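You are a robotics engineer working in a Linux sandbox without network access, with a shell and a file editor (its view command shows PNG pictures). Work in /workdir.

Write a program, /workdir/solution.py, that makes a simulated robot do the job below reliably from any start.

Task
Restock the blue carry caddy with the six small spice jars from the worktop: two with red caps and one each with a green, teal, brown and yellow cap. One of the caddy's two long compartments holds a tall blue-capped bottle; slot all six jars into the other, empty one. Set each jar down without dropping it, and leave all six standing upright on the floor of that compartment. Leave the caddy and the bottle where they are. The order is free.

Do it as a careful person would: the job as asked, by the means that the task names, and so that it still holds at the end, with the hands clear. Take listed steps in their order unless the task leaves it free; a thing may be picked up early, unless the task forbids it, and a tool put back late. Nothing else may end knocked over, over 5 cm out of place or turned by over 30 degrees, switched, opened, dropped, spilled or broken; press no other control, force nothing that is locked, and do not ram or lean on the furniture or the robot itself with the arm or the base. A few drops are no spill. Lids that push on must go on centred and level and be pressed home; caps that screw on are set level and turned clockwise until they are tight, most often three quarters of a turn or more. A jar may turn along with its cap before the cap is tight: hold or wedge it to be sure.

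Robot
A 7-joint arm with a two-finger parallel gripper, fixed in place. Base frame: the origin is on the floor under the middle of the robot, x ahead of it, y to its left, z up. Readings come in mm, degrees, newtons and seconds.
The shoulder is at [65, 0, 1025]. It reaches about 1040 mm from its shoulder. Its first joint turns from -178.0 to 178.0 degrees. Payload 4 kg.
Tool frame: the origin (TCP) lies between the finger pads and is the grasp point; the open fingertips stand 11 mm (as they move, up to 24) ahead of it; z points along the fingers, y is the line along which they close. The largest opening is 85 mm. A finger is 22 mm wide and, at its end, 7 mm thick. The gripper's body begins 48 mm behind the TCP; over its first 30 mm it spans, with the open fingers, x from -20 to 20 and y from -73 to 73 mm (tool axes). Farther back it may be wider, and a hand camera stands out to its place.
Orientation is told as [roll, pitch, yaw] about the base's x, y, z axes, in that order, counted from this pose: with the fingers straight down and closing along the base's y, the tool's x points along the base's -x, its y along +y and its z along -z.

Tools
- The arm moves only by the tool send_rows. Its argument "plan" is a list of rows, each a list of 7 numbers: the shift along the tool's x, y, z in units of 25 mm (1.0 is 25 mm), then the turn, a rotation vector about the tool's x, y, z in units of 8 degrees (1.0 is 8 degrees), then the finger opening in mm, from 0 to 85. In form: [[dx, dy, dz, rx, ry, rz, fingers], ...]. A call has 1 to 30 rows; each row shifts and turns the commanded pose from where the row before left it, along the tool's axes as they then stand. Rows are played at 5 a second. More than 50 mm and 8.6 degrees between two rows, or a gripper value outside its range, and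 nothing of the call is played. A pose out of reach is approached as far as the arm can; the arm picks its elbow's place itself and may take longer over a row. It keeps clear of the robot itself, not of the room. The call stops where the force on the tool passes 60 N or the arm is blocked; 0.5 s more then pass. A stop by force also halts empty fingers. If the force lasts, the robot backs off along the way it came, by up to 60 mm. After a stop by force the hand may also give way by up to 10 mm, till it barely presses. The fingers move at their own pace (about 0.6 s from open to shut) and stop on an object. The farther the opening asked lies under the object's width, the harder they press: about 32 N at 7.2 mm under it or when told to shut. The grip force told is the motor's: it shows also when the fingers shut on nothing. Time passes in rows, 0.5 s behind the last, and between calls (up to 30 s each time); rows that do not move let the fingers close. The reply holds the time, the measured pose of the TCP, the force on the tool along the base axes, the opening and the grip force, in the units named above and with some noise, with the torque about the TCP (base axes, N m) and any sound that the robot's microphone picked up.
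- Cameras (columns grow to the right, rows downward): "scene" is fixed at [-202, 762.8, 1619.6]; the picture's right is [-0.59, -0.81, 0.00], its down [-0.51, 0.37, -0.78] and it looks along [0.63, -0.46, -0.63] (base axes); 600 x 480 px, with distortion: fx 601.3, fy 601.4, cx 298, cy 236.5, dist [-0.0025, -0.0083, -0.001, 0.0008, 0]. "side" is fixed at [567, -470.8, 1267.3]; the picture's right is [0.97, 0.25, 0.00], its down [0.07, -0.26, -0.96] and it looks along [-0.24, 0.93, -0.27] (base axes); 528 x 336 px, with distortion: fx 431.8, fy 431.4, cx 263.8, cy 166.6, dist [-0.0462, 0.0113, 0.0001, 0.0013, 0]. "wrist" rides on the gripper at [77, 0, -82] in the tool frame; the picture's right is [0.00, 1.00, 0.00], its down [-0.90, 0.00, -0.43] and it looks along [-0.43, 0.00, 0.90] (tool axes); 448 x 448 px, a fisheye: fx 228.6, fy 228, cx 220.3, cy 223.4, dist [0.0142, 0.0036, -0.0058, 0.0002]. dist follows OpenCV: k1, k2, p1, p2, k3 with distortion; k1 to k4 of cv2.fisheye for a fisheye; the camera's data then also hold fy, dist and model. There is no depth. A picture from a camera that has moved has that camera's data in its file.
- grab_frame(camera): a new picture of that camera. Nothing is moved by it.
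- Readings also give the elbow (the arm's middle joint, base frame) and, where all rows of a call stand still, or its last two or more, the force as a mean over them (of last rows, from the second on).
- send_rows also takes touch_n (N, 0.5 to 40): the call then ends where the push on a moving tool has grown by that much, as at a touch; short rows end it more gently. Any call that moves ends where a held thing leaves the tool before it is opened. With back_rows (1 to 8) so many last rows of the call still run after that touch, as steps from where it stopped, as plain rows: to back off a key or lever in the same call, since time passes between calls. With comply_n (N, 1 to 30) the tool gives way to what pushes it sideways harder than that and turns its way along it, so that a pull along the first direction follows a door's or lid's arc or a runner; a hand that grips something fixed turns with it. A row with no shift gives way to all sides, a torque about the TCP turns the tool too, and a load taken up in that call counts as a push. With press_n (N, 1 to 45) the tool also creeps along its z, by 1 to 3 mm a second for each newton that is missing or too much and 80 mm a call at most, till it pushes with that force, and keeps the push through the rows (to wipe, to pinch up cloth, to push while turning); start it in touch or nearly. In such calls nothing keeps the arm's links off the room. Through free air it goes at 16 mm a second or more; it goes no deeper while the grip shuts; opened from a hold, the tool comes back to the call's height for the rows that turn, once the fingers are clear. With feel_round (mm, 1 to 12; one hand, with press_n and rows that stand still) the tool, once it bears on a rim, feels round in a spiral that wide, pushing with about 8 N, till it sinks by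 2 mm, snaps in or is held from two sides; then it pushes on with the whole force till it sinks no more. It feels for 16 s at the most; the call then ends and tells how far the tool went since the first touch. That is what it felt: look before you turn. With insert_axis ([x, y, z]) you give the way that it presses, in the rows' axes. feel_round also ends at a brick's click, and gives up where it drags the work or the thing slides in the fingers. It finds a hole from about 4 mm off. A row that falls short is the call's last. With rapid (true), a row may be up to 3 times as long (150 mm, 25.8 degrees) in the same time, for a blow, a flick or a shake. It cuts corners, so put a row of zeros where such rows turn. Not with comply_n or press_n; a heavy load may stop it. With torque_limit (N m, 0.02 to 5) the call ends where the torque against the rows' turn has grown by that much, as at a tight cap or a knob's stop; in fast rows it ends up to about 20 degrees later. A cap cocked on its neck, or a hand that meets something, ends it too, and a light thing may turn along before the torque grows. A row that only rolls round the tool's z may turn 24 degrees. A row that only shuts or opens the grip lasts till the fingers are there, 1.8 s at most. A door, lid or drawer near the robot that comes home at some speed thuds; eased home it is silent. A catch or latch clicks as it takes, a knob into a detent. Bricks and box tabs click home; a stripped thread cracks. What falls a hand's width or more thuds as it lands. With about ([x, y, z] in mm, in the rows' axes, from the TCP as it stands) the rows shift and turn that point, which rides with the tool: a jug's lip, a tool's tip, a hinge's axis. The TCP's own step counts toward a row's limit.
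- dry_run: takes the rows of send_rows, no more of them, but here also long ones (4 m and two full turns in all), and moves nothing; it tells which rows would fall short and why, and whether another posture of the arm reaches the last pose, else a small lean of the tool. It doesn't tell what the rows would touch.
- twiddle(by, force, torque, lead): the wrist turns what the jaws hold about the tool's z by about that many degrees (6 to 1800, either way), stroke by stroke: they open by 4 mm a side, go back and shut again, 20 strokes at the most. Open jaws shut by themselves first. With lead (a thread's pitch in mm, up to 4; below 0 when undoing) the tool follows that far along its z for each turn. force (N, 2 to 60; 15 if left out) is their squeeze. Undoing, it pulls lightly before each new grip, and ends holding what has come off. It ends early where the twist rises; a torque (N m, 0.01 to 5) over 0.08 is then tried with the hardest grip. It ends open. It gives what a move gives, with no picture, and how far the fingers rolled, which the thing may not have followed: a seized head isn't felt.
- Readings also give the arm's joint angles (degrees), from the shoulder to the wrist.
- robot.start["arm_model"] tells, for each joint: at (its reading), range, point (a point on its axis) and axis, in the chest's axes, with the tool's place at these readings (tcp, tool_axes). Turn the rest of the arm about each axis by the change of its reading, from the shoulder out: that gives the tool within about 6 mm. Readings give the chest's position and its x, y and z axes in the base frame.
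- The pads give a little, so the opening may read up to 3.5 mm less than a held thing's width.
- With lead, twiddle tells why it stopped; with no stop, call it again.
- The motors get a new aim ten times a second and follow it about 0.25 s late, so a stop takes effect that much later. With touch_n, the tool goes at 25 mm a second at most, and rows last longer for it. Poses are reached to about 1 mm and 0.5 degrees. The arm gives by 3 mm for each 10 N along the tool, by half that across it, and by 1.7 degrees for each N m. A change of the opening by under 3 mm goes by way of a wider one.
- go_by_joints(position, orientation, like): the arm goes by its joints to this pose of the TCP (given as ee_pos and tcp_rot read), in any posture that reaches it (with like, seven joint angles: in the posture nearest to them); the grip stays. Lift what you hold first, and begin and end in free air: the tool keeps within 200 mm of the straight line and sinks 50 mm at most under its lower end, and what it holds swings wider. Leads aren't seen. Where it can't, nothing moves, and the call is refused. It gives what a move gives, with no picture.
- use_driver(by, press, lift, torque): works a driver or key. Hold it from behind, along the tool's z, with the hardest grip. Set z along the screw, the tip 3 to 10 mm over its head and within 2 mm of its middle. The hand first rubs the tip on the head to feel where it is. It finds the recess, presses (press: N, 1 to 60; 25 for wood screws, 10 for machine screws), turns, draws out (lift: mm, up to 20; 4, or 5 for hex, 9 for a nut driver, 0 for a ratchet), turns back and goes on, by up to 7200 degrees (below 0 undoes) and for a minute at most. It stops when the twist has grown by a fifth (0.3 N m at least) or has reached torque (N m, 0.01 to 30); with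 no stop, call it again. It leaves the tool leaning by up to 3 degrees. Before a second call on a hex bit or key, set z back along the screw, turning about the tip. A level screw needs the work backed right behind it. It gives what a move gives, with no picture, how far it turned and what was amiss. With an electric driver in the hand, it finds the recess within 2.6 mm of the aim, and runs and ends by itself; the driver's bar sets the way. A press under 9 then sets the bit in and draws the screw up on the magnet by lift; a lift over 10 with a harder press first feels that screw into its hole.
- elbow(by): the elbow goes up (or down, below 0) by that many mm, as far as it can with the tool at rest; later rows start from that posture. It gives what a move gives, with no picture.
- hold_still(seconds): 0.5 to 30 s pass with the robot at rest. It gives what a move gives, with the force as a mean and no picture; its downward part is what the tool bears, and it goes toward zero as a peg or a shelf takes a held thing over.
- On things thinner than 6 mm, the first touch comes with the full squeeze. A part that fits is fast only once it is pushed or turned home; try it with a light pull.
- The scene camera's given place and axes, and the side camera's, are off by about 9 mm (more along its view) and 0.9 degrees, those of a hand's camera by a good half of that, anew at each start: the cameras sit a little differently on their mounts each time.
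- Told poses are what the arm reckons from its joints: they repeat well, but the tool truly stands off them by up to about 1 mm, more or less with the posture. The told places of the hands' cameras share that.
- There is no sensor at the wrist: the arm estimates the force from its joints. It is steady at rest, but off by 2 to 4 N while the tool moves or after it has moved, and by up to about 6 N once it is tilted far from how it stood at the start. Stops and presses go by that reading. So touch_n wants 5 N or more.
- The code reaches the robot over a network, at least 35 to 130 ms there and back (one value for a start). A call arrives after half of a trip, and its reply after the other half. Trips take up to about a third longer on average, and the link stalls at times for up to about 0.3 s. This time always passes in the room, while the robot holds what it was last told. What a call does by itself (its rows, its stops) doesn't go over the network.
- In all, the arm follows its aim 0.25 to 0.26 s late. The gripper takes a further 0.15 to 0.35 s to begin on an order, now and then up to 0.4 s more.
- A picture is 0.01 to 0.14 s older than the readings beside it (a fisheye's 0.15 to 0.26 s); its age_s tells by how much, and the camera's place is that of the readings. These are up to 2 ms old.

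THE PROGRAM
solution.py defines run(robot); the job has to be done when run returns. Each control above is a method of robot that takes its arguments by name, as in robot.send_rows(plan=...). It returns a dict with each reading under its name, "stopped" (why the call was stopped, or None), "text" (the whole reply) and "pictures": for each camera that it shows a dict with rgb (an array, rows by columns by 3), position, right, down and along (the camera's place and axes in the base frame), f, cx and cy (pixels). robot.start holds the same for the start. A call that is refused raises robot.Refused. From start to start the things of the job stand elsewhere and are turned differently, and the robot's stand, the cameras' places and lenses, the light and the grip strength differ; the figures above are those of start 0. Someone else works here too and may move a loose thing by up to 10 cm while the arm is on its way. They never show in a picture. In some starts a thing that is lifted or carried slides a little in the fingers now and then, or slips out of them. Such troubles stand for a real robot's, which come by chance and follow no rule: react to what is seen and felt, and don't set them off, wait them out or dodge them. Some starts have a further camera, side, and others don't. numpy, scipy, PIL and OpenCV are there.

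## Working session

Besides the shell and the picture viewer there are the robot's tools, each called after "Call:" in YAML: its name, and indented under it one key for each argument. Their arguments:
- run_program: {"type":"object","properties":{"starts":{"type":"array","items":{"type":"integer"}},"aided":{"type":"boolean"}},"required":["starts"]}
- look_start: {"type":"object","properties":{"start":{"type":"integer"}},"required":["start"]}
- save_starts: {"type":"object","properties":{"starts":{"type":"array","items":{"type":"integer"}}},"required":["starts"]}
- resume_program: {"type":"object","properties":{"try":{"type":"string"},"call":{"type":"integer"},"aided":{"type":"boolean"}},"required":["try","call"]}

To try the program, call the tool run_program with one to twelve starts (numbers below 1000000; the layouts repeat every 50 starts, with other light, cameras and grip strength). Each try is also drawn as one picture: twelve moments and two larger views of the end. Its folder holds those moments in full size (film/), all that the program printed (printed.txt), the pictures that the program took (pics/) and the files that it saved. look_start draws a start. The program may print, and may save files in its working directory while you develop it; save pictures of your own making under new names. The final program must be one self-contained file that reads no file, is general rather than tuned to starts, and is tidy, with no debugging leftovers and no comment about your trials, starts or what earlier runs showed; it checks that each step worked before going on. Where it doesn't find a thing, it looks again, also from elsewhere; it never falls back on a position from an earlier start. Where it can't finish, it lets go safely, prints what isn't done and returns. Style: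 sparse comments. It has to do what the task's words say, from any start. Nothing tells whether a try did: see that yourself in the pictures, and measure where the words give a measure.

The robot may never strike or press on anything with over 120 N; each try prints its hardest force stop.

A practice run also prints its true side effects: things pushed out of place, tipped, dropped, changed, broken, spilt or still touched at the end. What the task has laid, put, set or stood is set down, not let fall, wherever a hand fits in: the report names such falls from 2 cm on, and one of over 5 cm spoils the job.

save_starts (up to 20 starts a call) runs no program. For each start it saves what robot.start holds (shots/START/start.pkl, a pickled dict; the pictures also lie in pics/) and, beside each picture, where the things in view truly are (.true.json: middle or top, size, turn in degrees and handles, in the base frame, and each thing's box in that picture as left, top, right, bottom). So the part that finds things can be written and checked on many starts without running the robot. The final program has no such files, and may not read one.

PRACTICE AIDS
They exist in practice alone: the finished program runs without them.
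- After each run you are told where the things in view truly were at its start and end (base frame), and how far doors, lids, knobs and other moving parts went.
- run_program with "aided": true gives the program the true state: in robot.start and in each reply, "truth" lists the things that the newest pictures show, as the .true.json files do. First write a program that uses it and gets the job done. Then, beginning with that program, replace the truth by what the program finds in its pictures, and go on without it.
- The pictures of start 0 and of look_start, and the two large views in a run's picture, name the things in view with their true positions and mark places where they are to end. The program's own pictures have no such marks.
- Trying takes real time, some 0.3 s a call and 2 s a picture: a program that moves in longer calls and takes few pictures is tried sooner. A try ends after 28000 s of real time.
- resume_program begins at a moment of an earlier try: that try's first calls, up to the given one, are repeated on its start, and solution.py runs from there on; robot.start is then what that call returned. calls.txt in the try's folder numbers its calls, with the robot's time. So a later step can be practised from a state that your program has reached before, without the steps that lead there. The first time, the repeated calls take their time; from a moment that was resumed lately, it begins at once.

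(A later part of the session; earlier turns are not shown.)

Call:
run_program:
  starts: [40,41,42,43,44,45,46,47,48,49]

```text
start 40: the program ran to its end; ended at 260 s after 128 calls; force stops 0; side effects: none; picture: runs/030_start40/film.png
truly, at the start (base frame, mm): spice jar middle [382.0, 187.0, 960.0], turned -27.0 degrees; spice jar middle [452.0, 368.0, 960.0], turned 79.0 degrees; spice jar middle [362.0, 439.0, 960.0], turned 7.0 degrees; spice jar middle [341.0, 314.0, 960.0], turned 33.0 degrees; spice jar middle [218.0, 340.0, 960.0], turned 86.0 degrees; spice jar middle [200.0, 626.0, 960.0], turned -122.0 degrees; lid middle [218.0, 340.0, 1004.0], turned 86.0 degrees; lid middle [341.0, 314.0, 1004.0], turned 33.0 degrees; lid middle [382.0, 187.0, 1004.0], turned -27.0 degrees; lid middle [362.0, 439.0, 1004.0], turned 7.0 degrees; lid middle [452.0, 368.0, 1004.0], turned 79.0 degrees; grind nut of the pepper mill middle [535.0, 394.0, 941.0], turned to 135.0 degrees (shut 0.0, open 270.0); lid middle [200.0, 626.0, 1004.0], turned -122.0 degrees; head of the pepper mill middle [559.0, 418.0, 941.0], turned to -0.0 degrees (shut 0.0, open 360.0); carry caddy middle [615.0, 163.0, 1015.0], turned 45.0 degrees; lid middle [657.0, 122.0, 1141.0], turned -45.0 degrees
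truly, at the end (base frame, mm): spice jar middle [474.0, 128.0, 964.0], turned 20.0 degrees; spice jar middle [622.0, 244.0, 964.0], turned 0.0 degrees; spice jar middle [590.0, 190.0, 964.0], turned -118.0 degrees; spice jar middle [528.0, 127.0, 964.0], turned -135.0 degrees; spice jar middle [524.0, 182.0, 964.0], turned 118.0 degrees; spice jar middle [671.0, 284.0, 964.0], turned 148.0 degrees; lid middle [657.0, 122.0, 1141.0], turned -45.0 degrees; lid middle [590.0, 190.0, 1008.0], turned -118.0 degrees; lid middle [528.0, 127.0, 1008.0], turned -135.0 degrees; lid middle [524.0, 182.0, 1008.0], turned 118.0 degrees; vinegar bottle middle [657.0, 122.0, 1030.0], turned -45.0 degrees; lid middle [622.0, 244.0, 1008.0], turned 0.0 degrees; lid middle [474.0, 128.0, 1008.0], turned 20.0 degrees; carry caddy middle [615.0, 163.0, 1015.0], turned 45.0 degrees; lid middle [671.0, 284.0, 1008.0], turned 148.0 degrees; grind nut of the pepper mill middle [535.0, 394.0, 941.0], turned to 135.0 degrees (shut 0.0, open 270.0)
truly, parts that move: grind nut of the pepper mill turns from 0 (shut) to 270 (open) degrees: 135 at the start, 135 to 135 on the way, 135 at the end; head of the pepper mill turns from 0 (shut) to 360 (open) degrees: -0 at the start, -0 to -0 on the way, -0 at the end; base unit drawer slides from 0 (shut) to 475 (open) mm: 0 at the start, 0 to 0 on the way, 0 at the end
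All six jars stand in the caddy.

start 41: the program ran to its end; ended at 262 s after 128 calls; force stops 0; side effects: none; picture: runs/030_start41/film.png
truly, at the start (base frame, mm): spice jar middle [261.0, 451.0, 960.0], turned -130.0 degrees; spice jar middle [529.0, 317.0, 960.0], turned 117.0 degrees; spice jar middle [172.0, 475.0, 960.0], turned -72.0 degrees; spice jar middle [452.0, 383.0, 960.0], turned -129.0 degrees; spice jar middle [266.0, 356.0, 960.0], turned 68.0 degrees; spice jar middle [202.0, 397.0, 960.0], turned 179.0 degrees; lid middle [172.0, 475.0, 1004.0], turned -72.0 degrees; lid middle [202.0, 397.0, 1004.0], turned 179.0 degrees; lid middle [261.0, 451.0, 1004.0], turned -130.0 degrees; lid middle [266.0, 356.0, 1004.0], turned 68.0 degrees; lid middle [452.0, 383.0, 1004.0], turned -129.0 degrees
truly, at the end (base frame, mm): spice jar middle [625.0, 224.0, 964.0], turned 59.0 degrees; spice jar middle [704.0, 317.0, 964.0], turned 147.0 degrees; spice jar middle [563.0, 162.0, 964.0], turned -131.0 degrees; spice jar middle [657.0, 280.0, 964.0], turned 159.0 degrees; spice jar middle [507.0, 165.0, 964.0], turned 148.0 degrees; spice jar middle [560.0, 219.0, 964.0], turned 155.0 degrees; lid middle [692.0, 157.0, 1141.0], turned -45.0 degrees; lid middle [625.0, 224.0, 1008.0], turned 59.0 degrees; lid middle [563.0, 162.0, 1008.0], turned -131.0 degrees; lid middle [560.0, 219.0, 1008.0], turned 155.0 degrees; vinegar bottle middle [692.0, 157.0, 1030.0], turned -45.0 degrees; lid middle [657.0, 280.0, 1008.0], turned 159.0 degrees; lid middle [507.0, 165.0, 1008.0], turned 148.0 degrees; carry caddy middle [650.0, 198.0, 1015.0], turned 45.0 degrees; lid middle [704.0, 317.0, 1008.0], turned 147.0 degrees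; grind nut of the pepper mill middle [571.0, 430.0, 941.0], turned to 135.0 degrees (shut 0.0, open 270.0)
truly, parts that move: grind nut of the pepper mill turns from 0 (shut) to 270 (open) degrees: 135 at the start, 135 to 135 on the way, 135 at the end; head of the pepper mill turns from 0 (shut) to 360 (open) degrees: -0 at the start, -0 to -0 on the way, -0 at the end; base unit drawer slides from 0 (shut) to 475 (open) mm: 0 at the start, 0 to 0 on the way, 0 at the end; second top base unit drawer slides from 0 (shut) to 475 (open) mm: 0 at the start, 0 to 0 on the way, 0 at the end
All six jars stand in the caddy.

start 42: the program ran to its end; ended at 255 s after 127 calls; force stops 0; side effects: none; picture: runs/030_start42/film.png
truly, at the start (base frame, mm): spice jar middle [364.0, 455.0, 960.0], turned 167.0 degrees; caddy top [538.0, 240.0, 914.0], turned 45.0 degrees; spice jar middle [349.0, 209.0, 960.0], turned -138.0 degrees; spice jar middle [207.0, 409.0, 960.0], turned -15.0 degrees; spice jar middle [231.0, 507.0, 960.0], turned 49.0 degrees; spice jar middle [126.0, 433.0, 960.0], turned -28.0 degrees; spice jar middle [180.0, 599.0, 960.0], turned -162.0 degrees; lid middle [349.0, 209.0, 1004.0], turned -138.0 degrees; lid middle [364.0, 455.0, 1004.0], turned 167.0 degrees; lid middle [621.0, 157.0, 1141.0], turned -45.0 degrees; carry caddy middle [580.0, 198.0, 1015.0], turned 45.0 degrees; lid middle [207.0, 409.0, 1004.0], turned -15.0 degrees; vinegar bottle middle [621.0, 157.0, 1030.0], turned -45.0 degrees; grind nut of the pepper mill middle [500.0, 429.0, 941.0], turned to 135.0 degrees (shut 0.0, open 270.0); head of the pepper mill middle [523.0, 453.0, 941.0], turned to -0.0 degrees (shut 0.0, open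 360.0); lid middle [231.0, 507.0, 1004.0], turned 49.0 degrees
truly, at the end (base frame, mm): spice jar middle [587.0, 278.0, 964.0], turned 86.0 degrees; spice jar middle [438.0, 164.0, 964.0], turned -90.0 degrees; spice jar middle [489.0, 218.0, 964.0], turned 17.0 degrees; spice jar middle [555.0, 223.0, 964.0], turned -95.0 degrees; spice jar middle [491.0, 163.0, 964.0], turned -81.0 degrees; spice jar middle [634.0, 317.0, 964.0], turned 103.0 degrees; lid middle [621.0, 157.0, 1141.0], turned -45.0 degrees; lid middle [555.0, 223.0, 1008.0], turned -95.0 degrees; lid middle [491.0, 163.0, 1008.0], turned -81.0 degrees; lid middle [489.0, 218.0, 1008.0], turned 17.0 degrees; vinegar bottle middle [621.0, 157.0, 1030.0], turned -45.0 degrees; lid middle [587.0, 278.0, 1008.0], turned 86.0 degrees; lid middle [438.0, 164.0, 1008.0], turned -90.0 degrees; carry caddy middle [580.0, 198.0, 1015.0], turned 45.0 degrees; lid middle [634.0, 317.0, 1008.0], turned 103.0 degrees; grind nut of the pepper mill middle [500.0, 429.0, 941.0], turned to 135.0 degrees (shut 0.0, open 270.0)
truly, parts that move: grind nut of the pepper mill turns from 0 (shut) to 270 (open) degrees: 135 at the start, 135 to 135 on the way, 135 at the end; head of the pepper mill turns from 0 (shut) to 360 (open) degrees: -0 at the start, -0 to -0 on the way, -0 at the end; base unit drawer slides from 0 (shut) to 475 (open) mm: 0 at the start, 0 to 0 on the way, 0 at the end; second top base unit drawer slides from 0 (shut) to 475 (open) mm: 0 at the start, 0 to 0 on the way, 0 at the end
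All six jars stand in the caddy.

start 43: the program ran to its end; ended at 268 s after 127 calls; force stops 0; side effects: none; picture: runs/030_start43/film.png
truly, at the start (base frame, mm): spice jar middle [416.0, 205.0, 960.0], turned 35.0 degrees; spice jar middle [362.0, 238.0, 960.0], turned -45.0 degrees; spice jar middle [336.0, 378.0, 960.0], turned -54.0 degrees; spice jar middle [446.0, 401.0, 960.0], turned 102.0 degrees; spice jar middle [207.0, 544.0, 960.0], turned -45.0 degrees; spice jar middle [146.0, 654.0, 960.0], turned 168.0 degrees; lid middle [362.0, 238.0, 1004.0], turned -45.0 degrees; lid middle [416.0, 205.0, 1004.0], turned 35.0 degrees; lid middle [336.0, 378.0, 1004.0], turned -54.0 degrees; lid middle [446.0, 401.0, 1004.0], turned 102.0 degrees; lid middle [692.0, 157.0, 1141.0], turned -45.0 degrees; lid middle [207.0, 544.0, 1004.0], turned -45.0 degrees; carry caddy middle [651.0, 198.0, 1015.0], turned 45.0 degrees; grind nut of the pepper mill middle [571.0, 429.0, 941.0], turned to 135.0 degrees (shut 0.0, open 270.0); vinegar bottle middle [692.0, 157.0, 1030.0], turned -45.0 degrees; head of the pepper mill middle [594.0, 453.0, 941.0], turned to -0.0 degrees (shut 0.0, open 360.0)
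truly, at the end (base frame, mm): spice jar middle [560.0, 216.0, 964.0], turned 164.0 degrees; spice jar middle [507.0, 164.0, 964.0], turned 50.0 degrees; spice jar middle [563.0, 162.0, 964.0], turned 150.0 degrees; spice jar middle [626.0, 224.0, 964.0], turned 47.0 degrees; spice jar middle [657.0, 280.0, 964.0], turned -125.0 degrees; spice jar middle [705.0, 318.0, 964.0], turned 74.0 degrees; lid middle [692.0, 157.0, 1141.0], turned -45.0 degrees; lid middle [626.0, 224.0, 1008.0], turned 47.0 degrees; lid middle [563.0, 162.0, 1008.0], turned 150.0 degrees; lid middle [560.0, 216.0, 1008.0], turned 164.0 degrees; vinegar bottle middle [692.0, 157.0, 1030.0], turned -45.0 degrees; lid middle [657.0, 280.0, 1008.0], turned -125.0 degrees; lid middle [507.0, 164.0, 1008.0], turned 50.0 degrees; carry caddy middle [651.0, 198.0, 1015.0], turned 45.0 degrees; lid middle [705.0, 318.0, 1008.0], turned 74.0 degrees; grind nut of the pepper mill middle [571.0, 429.0, 941.0], turned to 135.0 degrees (shut 0.0, open 270.0)
truly, parts that move: grind nut of the pepper mill turns from 0 (shut) to 270 (open) degrees: 135 at the start, 135 to 135 on the way, 135 at the end; head of the pepper mill turns from 0 (shut) to 360 (open) degrees: -0 at the start, -0 to -0 on the way, -0 at the end; base unit drawer slides from 0 (shut) to 475 (open) mm: 0 at the start, 0 to 0 on the way, 0 at the end; top base unit drawer slides from 0 (shut) to 475 (open) mm: 0 at the start, 0 to 0 on the way, 0 at the end
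All six jars stand in the caddy.

start 44: the program ran to its end; ended at 257 s after 128 calls; force stops 0; side effects: none; picture: runs/030_start44/film.png
truly, at the start (base frame, mm): spice jar middle [380.0, 251.0, 960.0], turned 55.0 degrees; spice jar middle [450.0, 382.0, 960.0], turned 86.0 degrees; spice jar middle [237.0, 500.0, 960.0], turned 18.0 degrees; spice jar middle [321.0, 327.0, 960.0], turned 67.0 degrees; spice jar middle [256.0, 424.0, 960.0], turned -44.0 degrees; spice jar middle [242.0, 649.0, 960.0], turned 48.0 degrees; lid middle [321.0, 327.0, 1004.0], turned 67.0 degrees; lid middle [256.0, 424.0, 1004.0], turned -44.0 degrees; lid middle [380.0, 251.0, 1004.0], turned 55.0 degrees; lid middle [237.0, 500.0, 1004.0], turned 18.0 degrees; lid middle [450.0, 382.0, 1004.0], turned 86.0 degrees; lid middle [242.0, 649.0, 1004.0], turned 48.0 degrees; grind nut of the pepper mill middle [571.0, 430.0, 941.0], turned to 135.0 degrees (shut 0.0, open 270.0)
truly, at the end (base frame, mm): spice jar middle [507.0, 166.0, 964.0], turned 157.0 degrees; spice jar middle [655.0, 278.0, 964.0], turned 14.0 degrees; spice jar middle [623.0, 223.0, 964.0], turned -38.0 degrees; spice jar middle [559.0, 218.0, 964.0], turned 107.0 degrees; spice jar middle [561.0, 162.0, 964.0], turned 148.0 degrees; spice jar middle [702.0, 318.0, 964.0], turned -38.0 degrees; lid middle [692.0, 157.0, 1141.0], turned -45.0 degrees; lid middle [623.0, 223.0, 1008.0], turned -38.0 degrees; lid middle [561.0, 162.0, 1008.0], turned 148.0 degrees; lid middle [559.0, 218.0, 1008.0], turned 107.0 degrees; vinegar bottle middle [692.0, 157.0, 1030.0], turned -45.0 degrees; lid middle [655.0, 278.0, 1008.0], turned 14.0 degrees; lid middle [507.0, 166.0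, 1008.0], turned 157.0 degrees; carry caddy middle [650.0, 198.0, 1015.0], turned 45.0 degrees; lid middle [702.0, 318.0, 1008.0], turned -38.0 degrees; grind nut of the pepper mill middle [571.0, 430.0, 941.0], turned to 135.0 degrees (shut 0.0, open 270.0)
truly, parts that move: grind nut of the pepper mill turns from 0 (shut) to 270 (open) degrees: 135 at the start, 135 to 135 on the way, 135 at the end; head of the pepper mill turns from 0 (shut) to 360 (open) degrees: -0 at the start, -0 to -0 on the way, -0 at the end; base unit drawer slides from 0 (shut) to 475 (open) mm: 0 at the start, 0 to 0 on the way, 0 at the end; second top base unit drawer slides from 0 (shut) to 475 (open) mm: 0 at the start, 0 to 0 on the way, 0 at the end
All six jars stand in the caddy.

start 45: the program ran to its end; ended at 256 s after 130 calls; force stops 0; side effects: none; picture: runs/030_start45/film.png
truly, at the start (base frame, mm): spice jar middle [522.0, 333.0, 960.0], turned 179.0 degrees; spice jar middle [440.0, 411.0, 960.0], turned -66.0 degrees; spice jar middle [239.0, 482.0, 960.0], turned -1.0 degrees; spice jar middle [344.0, 415.0, 960.0], turned 37.0 degrees; spice jar middle [337.0, 274.0, 960.0], turned 45.0 degrees; spice jar middle [90.0, 616.0, 960.0], turned -49.0 degrees; lid middle [239.0, 482.0, 1004.0], turned -1.0 degrees; lid middle [344.0, 415.0, 1004.0], turned 37.0 degrees; lid middle [337.0, 274.0, 1004.0], turned 45.0 degrees; lid middle [440.0, 411.0, 1004.0], turned -66.0 degrees; lid middle [90.0, 616.0, 1004.0], turned -49.0 degrees; lid middle [522.0, 333.0, 1004.0], turned 179.0 degrees; base unit drawer middle [379.0, 521.0, 780.0], slid to 0.0 (shut 0.0, open 475.0); grind nut of the pepper mill middle [571.0, 430.0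, 941.0], turned to 135.0 degrees (shut 0.0, open 270.0); head of the pepper mill middle [594.0, 453.0, 941.0], turned to -0.0 degrees (shut 0.0, open 360.0); glass mixing bowl middle [537.0, 679.0, 963.0], turned -45.0 degrees
truly, at the end (base frame, mm): spice jar middle [655.0, 276.0, 964.0], turned -162.0 degrees; spice jar middle [621.0, 223.0, 964.0], turned 171.0 degrees; spice jar middle [559.0, 164.0, 964.0], turned -158.0 degrees; spice jar middle [559.0, 218.0, 964.0], turned 80.0 degrees; spice jar middle [507.0, 163.0, 964.0], turned 21.0 degrees; spice jar middle [703.0, 317.0, 964.0], turned -140.0 degrees; lid middle [692.0, 157.0, 1141.0], turned -45.0 degrees; lid middle [621.0, 223.0, 1008.0], turned 171.0 degrees; lid middle [559.0, 164.0, 1008.0], turned -158.0 degrees; lid middle [559.0, 218.0, 1008.0], turned 80.0 degrees; vinegar bottle middle [692.0, 157.0, 1030.0], turned -45.0 degrees; lid middle [655.0, 276.0, 1008.0], turned -162.0 degrees; lid middle [507.0, 163.0, 1008.0], turned 21.0 degrees; carry caddy middle [650.0, 198.0, 1015.0], turned 45.0 degrees; lid middle [703.0, 317.0, 1008.0], turned -140.0 degrees; grind nut of the pepper mill middle [571.0, 430.0, 941.0], turned to 135.0 degrees (shut 0.0, open 270.0)
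truly, parts that move: base unit drawer slides from 0 (shut) to 475 (open) mm: 0 at the start, 0 to 0 on the way, 0 at the end; grind nut of the pepper mill turns from 0 (shut) to 270 (open) degrees: 135 at the start, 135 to 135 on the way, 135 at the end; head of the pepper mill turns from 0 (shut) to 360 (open) degrees: -0 at the start, -0 to -0 on the way, -0 at the end; second top base unit drawer slides from 0 (shut) to 475 (open) mm: 0 at the start, 0 to 0 on the way, 0 at the end
All six jars stand in the caddy.

start 46: the program ran to its end; ended at 266 s after 137 calls; force stops 0; side effects: none; picture: runs/030_start46/film.png
truly, at the start (base frame, mm): spice jar middle [508.0, 462.0, 960.0], turned -162.0 degrees; spice jar middle [544.0, 363.0, 960.0], turned 4.0 degrees; spice jar middle [303.0, 644.0, 960.0], turned -10.0 degrees; spice jar middle [199.0, 466.0, 960.0], turned -133.0 degrees; spice jar middle [204.0, 653.0, 960.0], turned 2.0 degrees; spice jar middle [453.0, 534.0, 960.0], turned -35.0 degrees; lid middle [199.0, 466.0, 1004.0], turned -134.0 degrees; lid middle [204.0, 653.0, 1004.0], turned 2.0 degrees; lid middle [303.0, 644.0, 1004.0], turned -10.0 degrees; lid middle [453.0, 534.0, 1004.0], turned -35.0 degrees
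truly, at the end (base frame, mm): spice jar middle [599.0, 199.0, 964.0], turned 127.0 degrees; spice jar middle [597.0, 252.0, 964.0], turned -38.0 degrees; spice jar middle [739.0, 353.0, 964.0], turned -104.0 degrees; spice jar middle [546.0, 200.0, 964.0], turned 168.0 degrees; spice jar middle [693.0, 316.0, 964.0], turned -80.0 degrees; spice jar middle [660.0, 259.0, 964.0], turned -102.0 degrees; lid middle [727.0, 192.0, 1141.0], turned -45.0 degrees; lid middle [599.0, 199.0, 1008.0], turned 127.0 degrees; lid middle [597.0, 252.0, 1008.0], turned -38.0 degrees; lid middle [660.0, 259.0, 1008.0], turned -102.0 degrees; lid middle [546.0, 200.0, 1008.0], turned 168.0 degrees; vinegar bottle middle [727.0, 192.0, 1030.0], turned -45.0 degrees; lid middle [693.0, 316.0, 1008.0], turned -80.0 degrees; carry caddy middle [686.0, 233.0, 1015.0], turned 45.0 degrees; lid middle [739.0, 353.0, 1008.0], turned -104.0 degrees; grind nut of the pepper mill middle [606.0, 465.0, 941.0], turned to 135.0 degrees (shut 0.0, open 270.0)
truly, parts that move: grind nut of the pepper mill turns from 0 (shut) to 270 (open) degrees: 135 at the start, 135 to 135 on the way, 135 at the end; head of the pepper mill turns from 0 (shut) to 360 (open) degrees: -0 at the start, -0 to -0 on the way, -0 at the end; base unit drawer slides from 0 (shut) to 475 (open) mm: 0 at the start, 0 to 0 on the way, 0 at the end
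All six jars stand in the caddy.

start 47: the program ran to its end; ended at 253 s after 128 calls; force stops 0; side effects: none; picture: runs/030_start47/film.png
truly, at the start (base frame, mm): spice jar middle [389.0, 282.0, 960.0], turned -139.0 degrees; spice jar middle [612.0, 345.0, 960.0], turned 77.0 degrees; spice jar middle [502.0, 487.0, 960.0], turned 37.0 degrees; spice jar middle [472.0, 342.0, 960.0], turned 19.0 degrees; spice jar middle [319.0, 444.0, 960.0], turned 92.0 degrees; spice jar middle [421.0, 567.0, 960.0], turned -53.0 degrees; lid middle [319.0, 444.0, 1004.0], turned 92.0 degrees; lid middle [389.0, 282.0, 1004.0], turned -139.0 degrees; lid middle [472.0, 342.0, 1004.0], turned 19.0 degrees; lid middle [421.0, 567.0, 1004.0], turned -53.0 degrees
truly, at the end (base frame, mm): spice jar middle [578.0, 164.0, 964.0], turned -163.0 degrees; spice jar middle [694.0, 225.0, 964.0], turned 72.0 degrees; spice jar middle [724.0, 281.0, 964.0], turned -10.0 degrees; spice jar middle [632.0, 162.0, 964.0], turned -28.0 degrees; spice jar middle [630.0, 217.0, 964.0], turned -52.0 degrees; spice jar middle [774.0, 318.0, 964.0], turned -117.0 degrees; lid middle [763.0, 157.0, 1141.0], turned -45.0 degrees; lid middle [632.0, 162.0, 1008.0], turned -28.0 degrees; lid middle [630.0, 217.0, 1008.0], turned -52.0 degrees; lid middle [578.0, 164.0, 1008.0], turned -163.0 degrees; lid middle [694.0, 225.0, 1008.0], turned 72.0 degrees; vinegar bottle middle [763.0, 157.0, 1030.0], turned -45.0 degrees; lid middle [724.0, 281.0, 1008.0], turned -10.0 degrees; carry caddy middle [721.0, 198.0, 1015.0], turned 45.0 degrees; lid middle [774.0, 318.0, 1008.0], turned -117.0 degrees; grind nut of the pepper mill middle [641.0, 430.0, 941.0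], turned to 135.0 degrees (shut 0.0, open 270.0)
truly, parts that move: grind nut of the pepper mill turns from 0 (shut) to 270 (open) degrees: 135 at the start, 135 to 135 on the way, 135 at the end; head of the pepper mill turns from 0 (shut) to 360 (open) degrees: -0 at the start, -0 to -0 on the way, -0 at the end; base unit drawer slides from 0 (shut) to 475 (open) mm: 0 at the start, 0 to 0 on the way, 0 at the end
All six jars stand in the caddy.

start 48: the program ran to its end; ended at 265 s after 128 calls; force stops 0; side effects: none; picture: runs/030_start48/film.png
truly, at the start (base frame, mm): spice jar middle [411.0, 320.0, 960.0], turned -180.0 degrees; spice jar middle [506.0, 331.0, 960.0], turned -43.0 degrees; spice jar middle [291.0, 587.0, 960.0], turned -160.0 degrees; spice jar middle [293.0, 428.0, 960.0], turned 130.0 degrees; spice jar middle [210.0, 514.0, 960.0], turned 147.0 degrees; spice jar middle [331.0, 342.0, 960.0], turned 137.0 degrees; lid middle [331.0, 342.0, 1004.0], turned 137.0 degrees; lid middle [293.0, 428.0, 1004.0], turned 130.0 degrees; lid middle [210.0, 514.0, 1004.0], turned 147.0 degrees; lid middle [411.0, 320.0, 1004.0], turned -180.0 degrees; lid middle [291.0, 587.0, 1004.0], turned -160.0 degrees; lid middle [506.0, 331.0, 1004.0], turned -43.0 degrees; base unit drawer middle [379.0, 521.0, 780.0], slid to 0.0 (shut 0.0, open 475.0); grind nut of the pepper mill middle [571.0, 430.0, 941.0], turned to 135.0 degrees (shut 0.0, open 270.0)
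truly, at the end (base frame, mm): spice jar middle [559.0, 218.0, 964.0], turned -102.0 degrees; spice jar middle [656.0, 281.0, 964.0], turned -47.0 degrees; spice jar middle [704.0, 319.0, 964.0], turned 120.0 degrees; spice jar middle [563.0, 162.0, 964.0], turned -26.0 degrees; spice jar middle [623.0, 225.0, 964.0], turned -3.0 degrees; spice jar middle [507.0, 163.0, 964.0], turned -134.0 degrees; lid middle [692.0, 157.0, 1141.0], turned -45.0 degrees; lid middle [623.0, 225.0, 1008.0], turned -3.0 degrees; lid middle [563.0, 162.0, 1008.0], turned -26.0 degrees; lid middle [559.0, 218.0, 1008.0], turned -102.0 degrees; vinegar bottle middle [692.0, 157.0, 1030.0], turned -45.0 degrees; lid middle [656.0, 281.0, 1008.0], turned -47.0 degrees; lid middle [507.0, 163.0, 1008.0], turned -134.0 degrees; carry caddy middle [650.0, 198.0, 1015.0], turned 45.0 degrees; lid middle [704.0, 319.0, 1008.0], turned 120.0 degrees; grind nut of the pepper mill middle [571.0, 430.0, 941.0], turned to 135.0 degrees (shut 0.0, open 270.0)
truly, parts that move: base unit drawer slides from 0 (shut) to 475 (open) mm: 0 at the start, 0 to 0 on the way, 0 at the end; grind nut of the pepper mill turns from 0 (shut) to 270 (open) degrees: 135 at the start, 135 to 135 on the way, 135 at the end; head of the pepper mill turns from 0 (shut) to 360 (open) degrees: -0 at the start, -0 to -0 on the way, -0 at the end
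All six jars stand in the caddy.

start 49: the program ran to its end; ended at 340 s after 167 calls; force stops 0; side effects: none; picture: runs/030_start49/film.png
truly, at the start (base frame, mm): spice jar middle [288.0, 389.0, 960.0], turned 172.0 degrees; spice jar middle [398.0, 275.0, 960.0], turned -59.0 degrees; spice jar middle [430.0, 441.0, 960.0], turned -86.0 degrees; spice jar middle [454.0, 535.0, 960.0], turned 62.0 degrees; spice jar middle [245.0, 531.0, 960.0], turned 118.0 degrees; spice jar middle [384.0, 619.0, 960.0], turned 141.0 degrees; lid middle [288.0, 389.0, 1004.0], turned 172.0 degrees; lid middle [398.0, 275.0, 1004.0], turned -59.0 degrees; lid middle [430.0, 441.0, 1004.0], turned -86.0 degrees; lid middle [245.0, 531.0, 1004.0], turned 118.0 degrees; lid middle [454.0, 535.0, 1004.0], turned 62.0 degrees; lid middle [384.0, 619.0, 1004.0], turned 141.0 degrees; lid middle [692.0, 228.0, 1141.0], turned -45.0 degrees; carry caddy middle [650.0, 269.0, 1015.0], turned 45.0 degrees
truly, at the end (base frame, mm): spice jar middle [561.0, 287.0, 964.0], turned 0.0 degrees; spice jar middle [506.0, 235.0, 964.0], turned 87.0 degrees; spice jar middle [624.0, 296.0, 964.0], turned 176.0 degrees; spice jar middle [657.0, 351.0, 964.0], turned 9.0 degrees; spice jar middle [563.0, 233.0, 964.0], turned -26.0 degrees; spice jar middle [703.0, 388.0, 964.0], turned 79.0 degrees; lid middle [692.0, 228.0, 1141.0], turned -45.0 degrees; lid middle [624.0, 296.0, 1008.0], turned 176.0 degrees; lid middle [563.0, 233.0, 1008.0], turned -26.0 degrees; lid middle [561.0, 287.0, 1008.0], turned 0.0 degrees; vinegar bottle middle [692.0, 228.0, 1030.0], turned -45.0 degrees; lid middle [657.0, 351.0, 1008.0], turned 9.0 degrees; lid middle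 [506.0, 235.0, 1008.0], turned 87.0 degrees; carry caddy middle [650.0, 269.0, 1015.0], turned 45.0 degrees; lid middle [703.0, 388.0, 1008.0], turned 79.0 degrees; grind nut of the pepper mill middle [571.0, 500.0, 941.0], turned to 135.0 degrees (shut 0.0, open 270.0)
truly, parts that move: grind nut of the pepper mill turns from 0 (shut) to 270 (open) degrees: 135 at the start, 135 to 135 on the way, 135 at the end; head of the pepper mill turns from 0 (shut) to 360 (open) degrees: -0 at the start, -0 to -0 on the way, -0 at the end; base unit drawer slides from 0 (shut) to 475 (open) mm: 0 at the start, 0 to 0 on the way, 0 at the end; second top base unit drawer slides from 0 (shut) to 475 (open) mm: 0 at the start, 0 to 0 on the way, 0 at the end
there is no free way; looking again
All six jars stand in the caddy.
```

```bash
cd /workdir && md5sum solution.py && wc -l solution.py && ls runs/030_start49 runs/030_start46 && cat runs/030_start49/printed.txt && echo ---- && cat runs/030_start46/printed.txt
```

```text
c7765d310a2c161e690ce62f0b8b77ad  solution.py
1267 solution.py
runs/030_start46:
calls.txt
film
film.png
pics
printed.txt
solution.py

runs/030_start49:
calls.txt
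film
film.png
pics
printed.txt
solution.py
there is no free way; looking again
All six jars stand in the caddy.
----
All six jars stand in the caddy.
```

View /workdir/runs/030_start49/film.png

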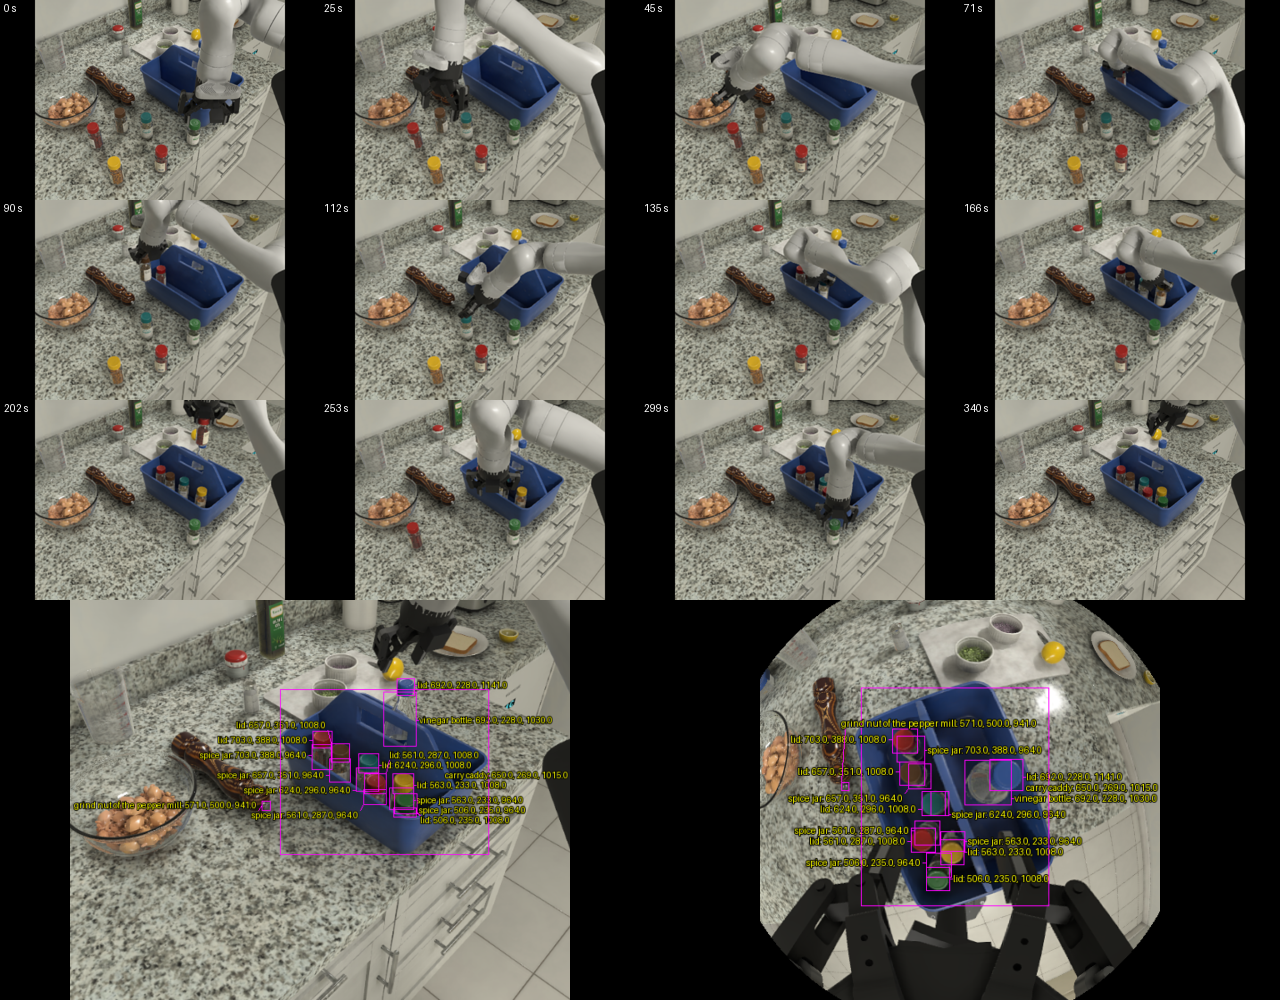

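View /workdir/runs/030_start46/film.png

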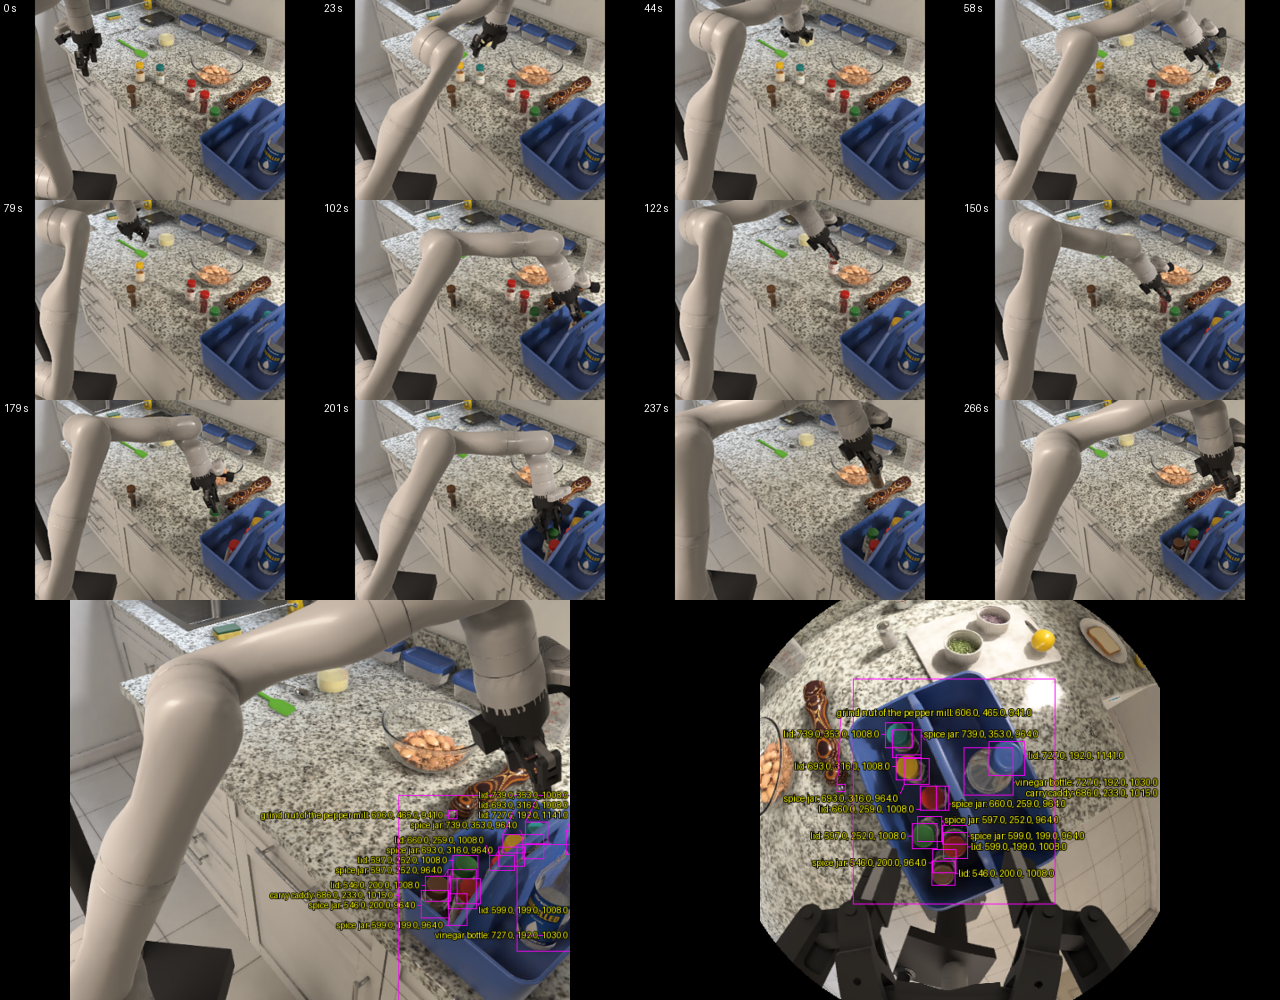

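```bash
cd /workdir && awk 'NR>=88 && NR<=150' runs/030_start49/calls.txt | cut -c1-230; grep -n "no free way" -B25 -A8 solution.py | head -120
```

```text
88 179.9 s grab_frame
89 182.2 s send_rows
90 182.2 s grab_frame
91 183.2 s send_rows
92 185.2 s send_rows
93 186.9 s send_rows
94 189.6 s send_rows
95 193.7 s send_rows
96 193.8 s grab_frame
97 196.1 s send_rows
98 197.9 s go_by_joints
99 198.6 s send_rows
100 201.7 s send_rows
101 201.7 s grab_frame
102 205.6 s send_rows
103 205.7 s grab_frame
104 208.6 s go_by_joints
105 209.4 s send_rows
106 213.9 s send_rows
107 219.2 s send_rows
108 223.0 s send_rows
109 224.5 s send_rows
110 226.8 s send_rows
111 227.8 s send_rows
112 231.6 s send_rows
113 231.7 s grab_frame
114 235.6 s send_rows
115 235.6 s grab_frame
116 239.1 s send_rows
117 239.2 s grab_frame
118 244.0 s send_rows
119 244.0 s grab_frame
120 246.6 s send_rows
121 246.7 s grab_frame
122 252.7 s send_rows
123 252.8 s grab_frame
124 255.5 s send_rows
125 255.5 s grab_frame
126 260.7 s send_rows
127 260.7 s grab_frame
128 262.9 s send_rows
129 263.0 s grab_frame
130 264.0 s send_rows
131 266.0 s send_rows
132 267.9 s send_rows
133 270.6 s send_rows
134 274.3 s send_rows
135 274.4 s grab_frame
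136 277.6 s send_rows
137 277.6 s grab_frame
138 283.0 s send_rows
139 286.7 s send_rows
140 287.9 s send_rows
141 290.2 s send_rows
142 290.3 s grab_frame
143 293.8 s send_rows
144 293.9 s grab_frame
145 296.1 s send_rows
146 296.2 s grab_frame
147 297.2 s send_rows
148 299.4 s send_rows
149 301.1 s send_rows
150 303.8 s send_rows
857-    def beside(self, point, twist):
858-        radius = np.clip(apart(point, BASE), 420, 680)
859-        return self.lookout(azimuth_of(point - BASE), twist, np.interp(radius, (540, 680), (10, 30)), radius, 285)
860-
861-    def room(self, pose):
862-        position, axes = pose
863-        points = hand_points(RELEASE if self.load else WIDE)
864-        if self.load:
865-            points = np.vstack([points, self.load.top - JAR_H * self.load.axis + JAR_R * ring(self.load.axis, 12)])
866-        return gap_around(position + points @ axes.T, self.caddy, self.others())
867-
868-    def route(self, pose):
869-        """The swing to a pose above the things: direct if that is clear, else up, level across and down."""
870-        start = self.arm.pose
871-        routes = [swing(start, pose)]
872-        if self.caddy is None:
873-            return routes[0]
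874-        for extra in (0, 30, 60, 100):
875-            up, over = ((np.r_[p[:2], max(start[0][2], pose[0][2]) + extra], a) for p, a in (start, pose))
876-            route = swing(start, up, 4) + swing(up, over) + swing(over, pose, 4)
877-            if min(posture(*step)[1] for step in route) > 10:
878-                routes.append(route)
879-        enough = min(AMPLE, self.room(start), self.room(pose)) - 1
880-        gaps = [min(enough, *map(self.room, route)) for route in routes]
881-        if max(gaps) < min(enough, 4):
882:            raise FellShort("there is no free way")
883-        return routes[int(np.argmax(gaps))]
884-
885-    def travel(self, pose):
886-        speed = 30.0 if self.load else 42.0
887-        try:
888-            self.arm.follow(self.route(pose), speed)
889-        except FellShort:
890-            self.unwind()
```

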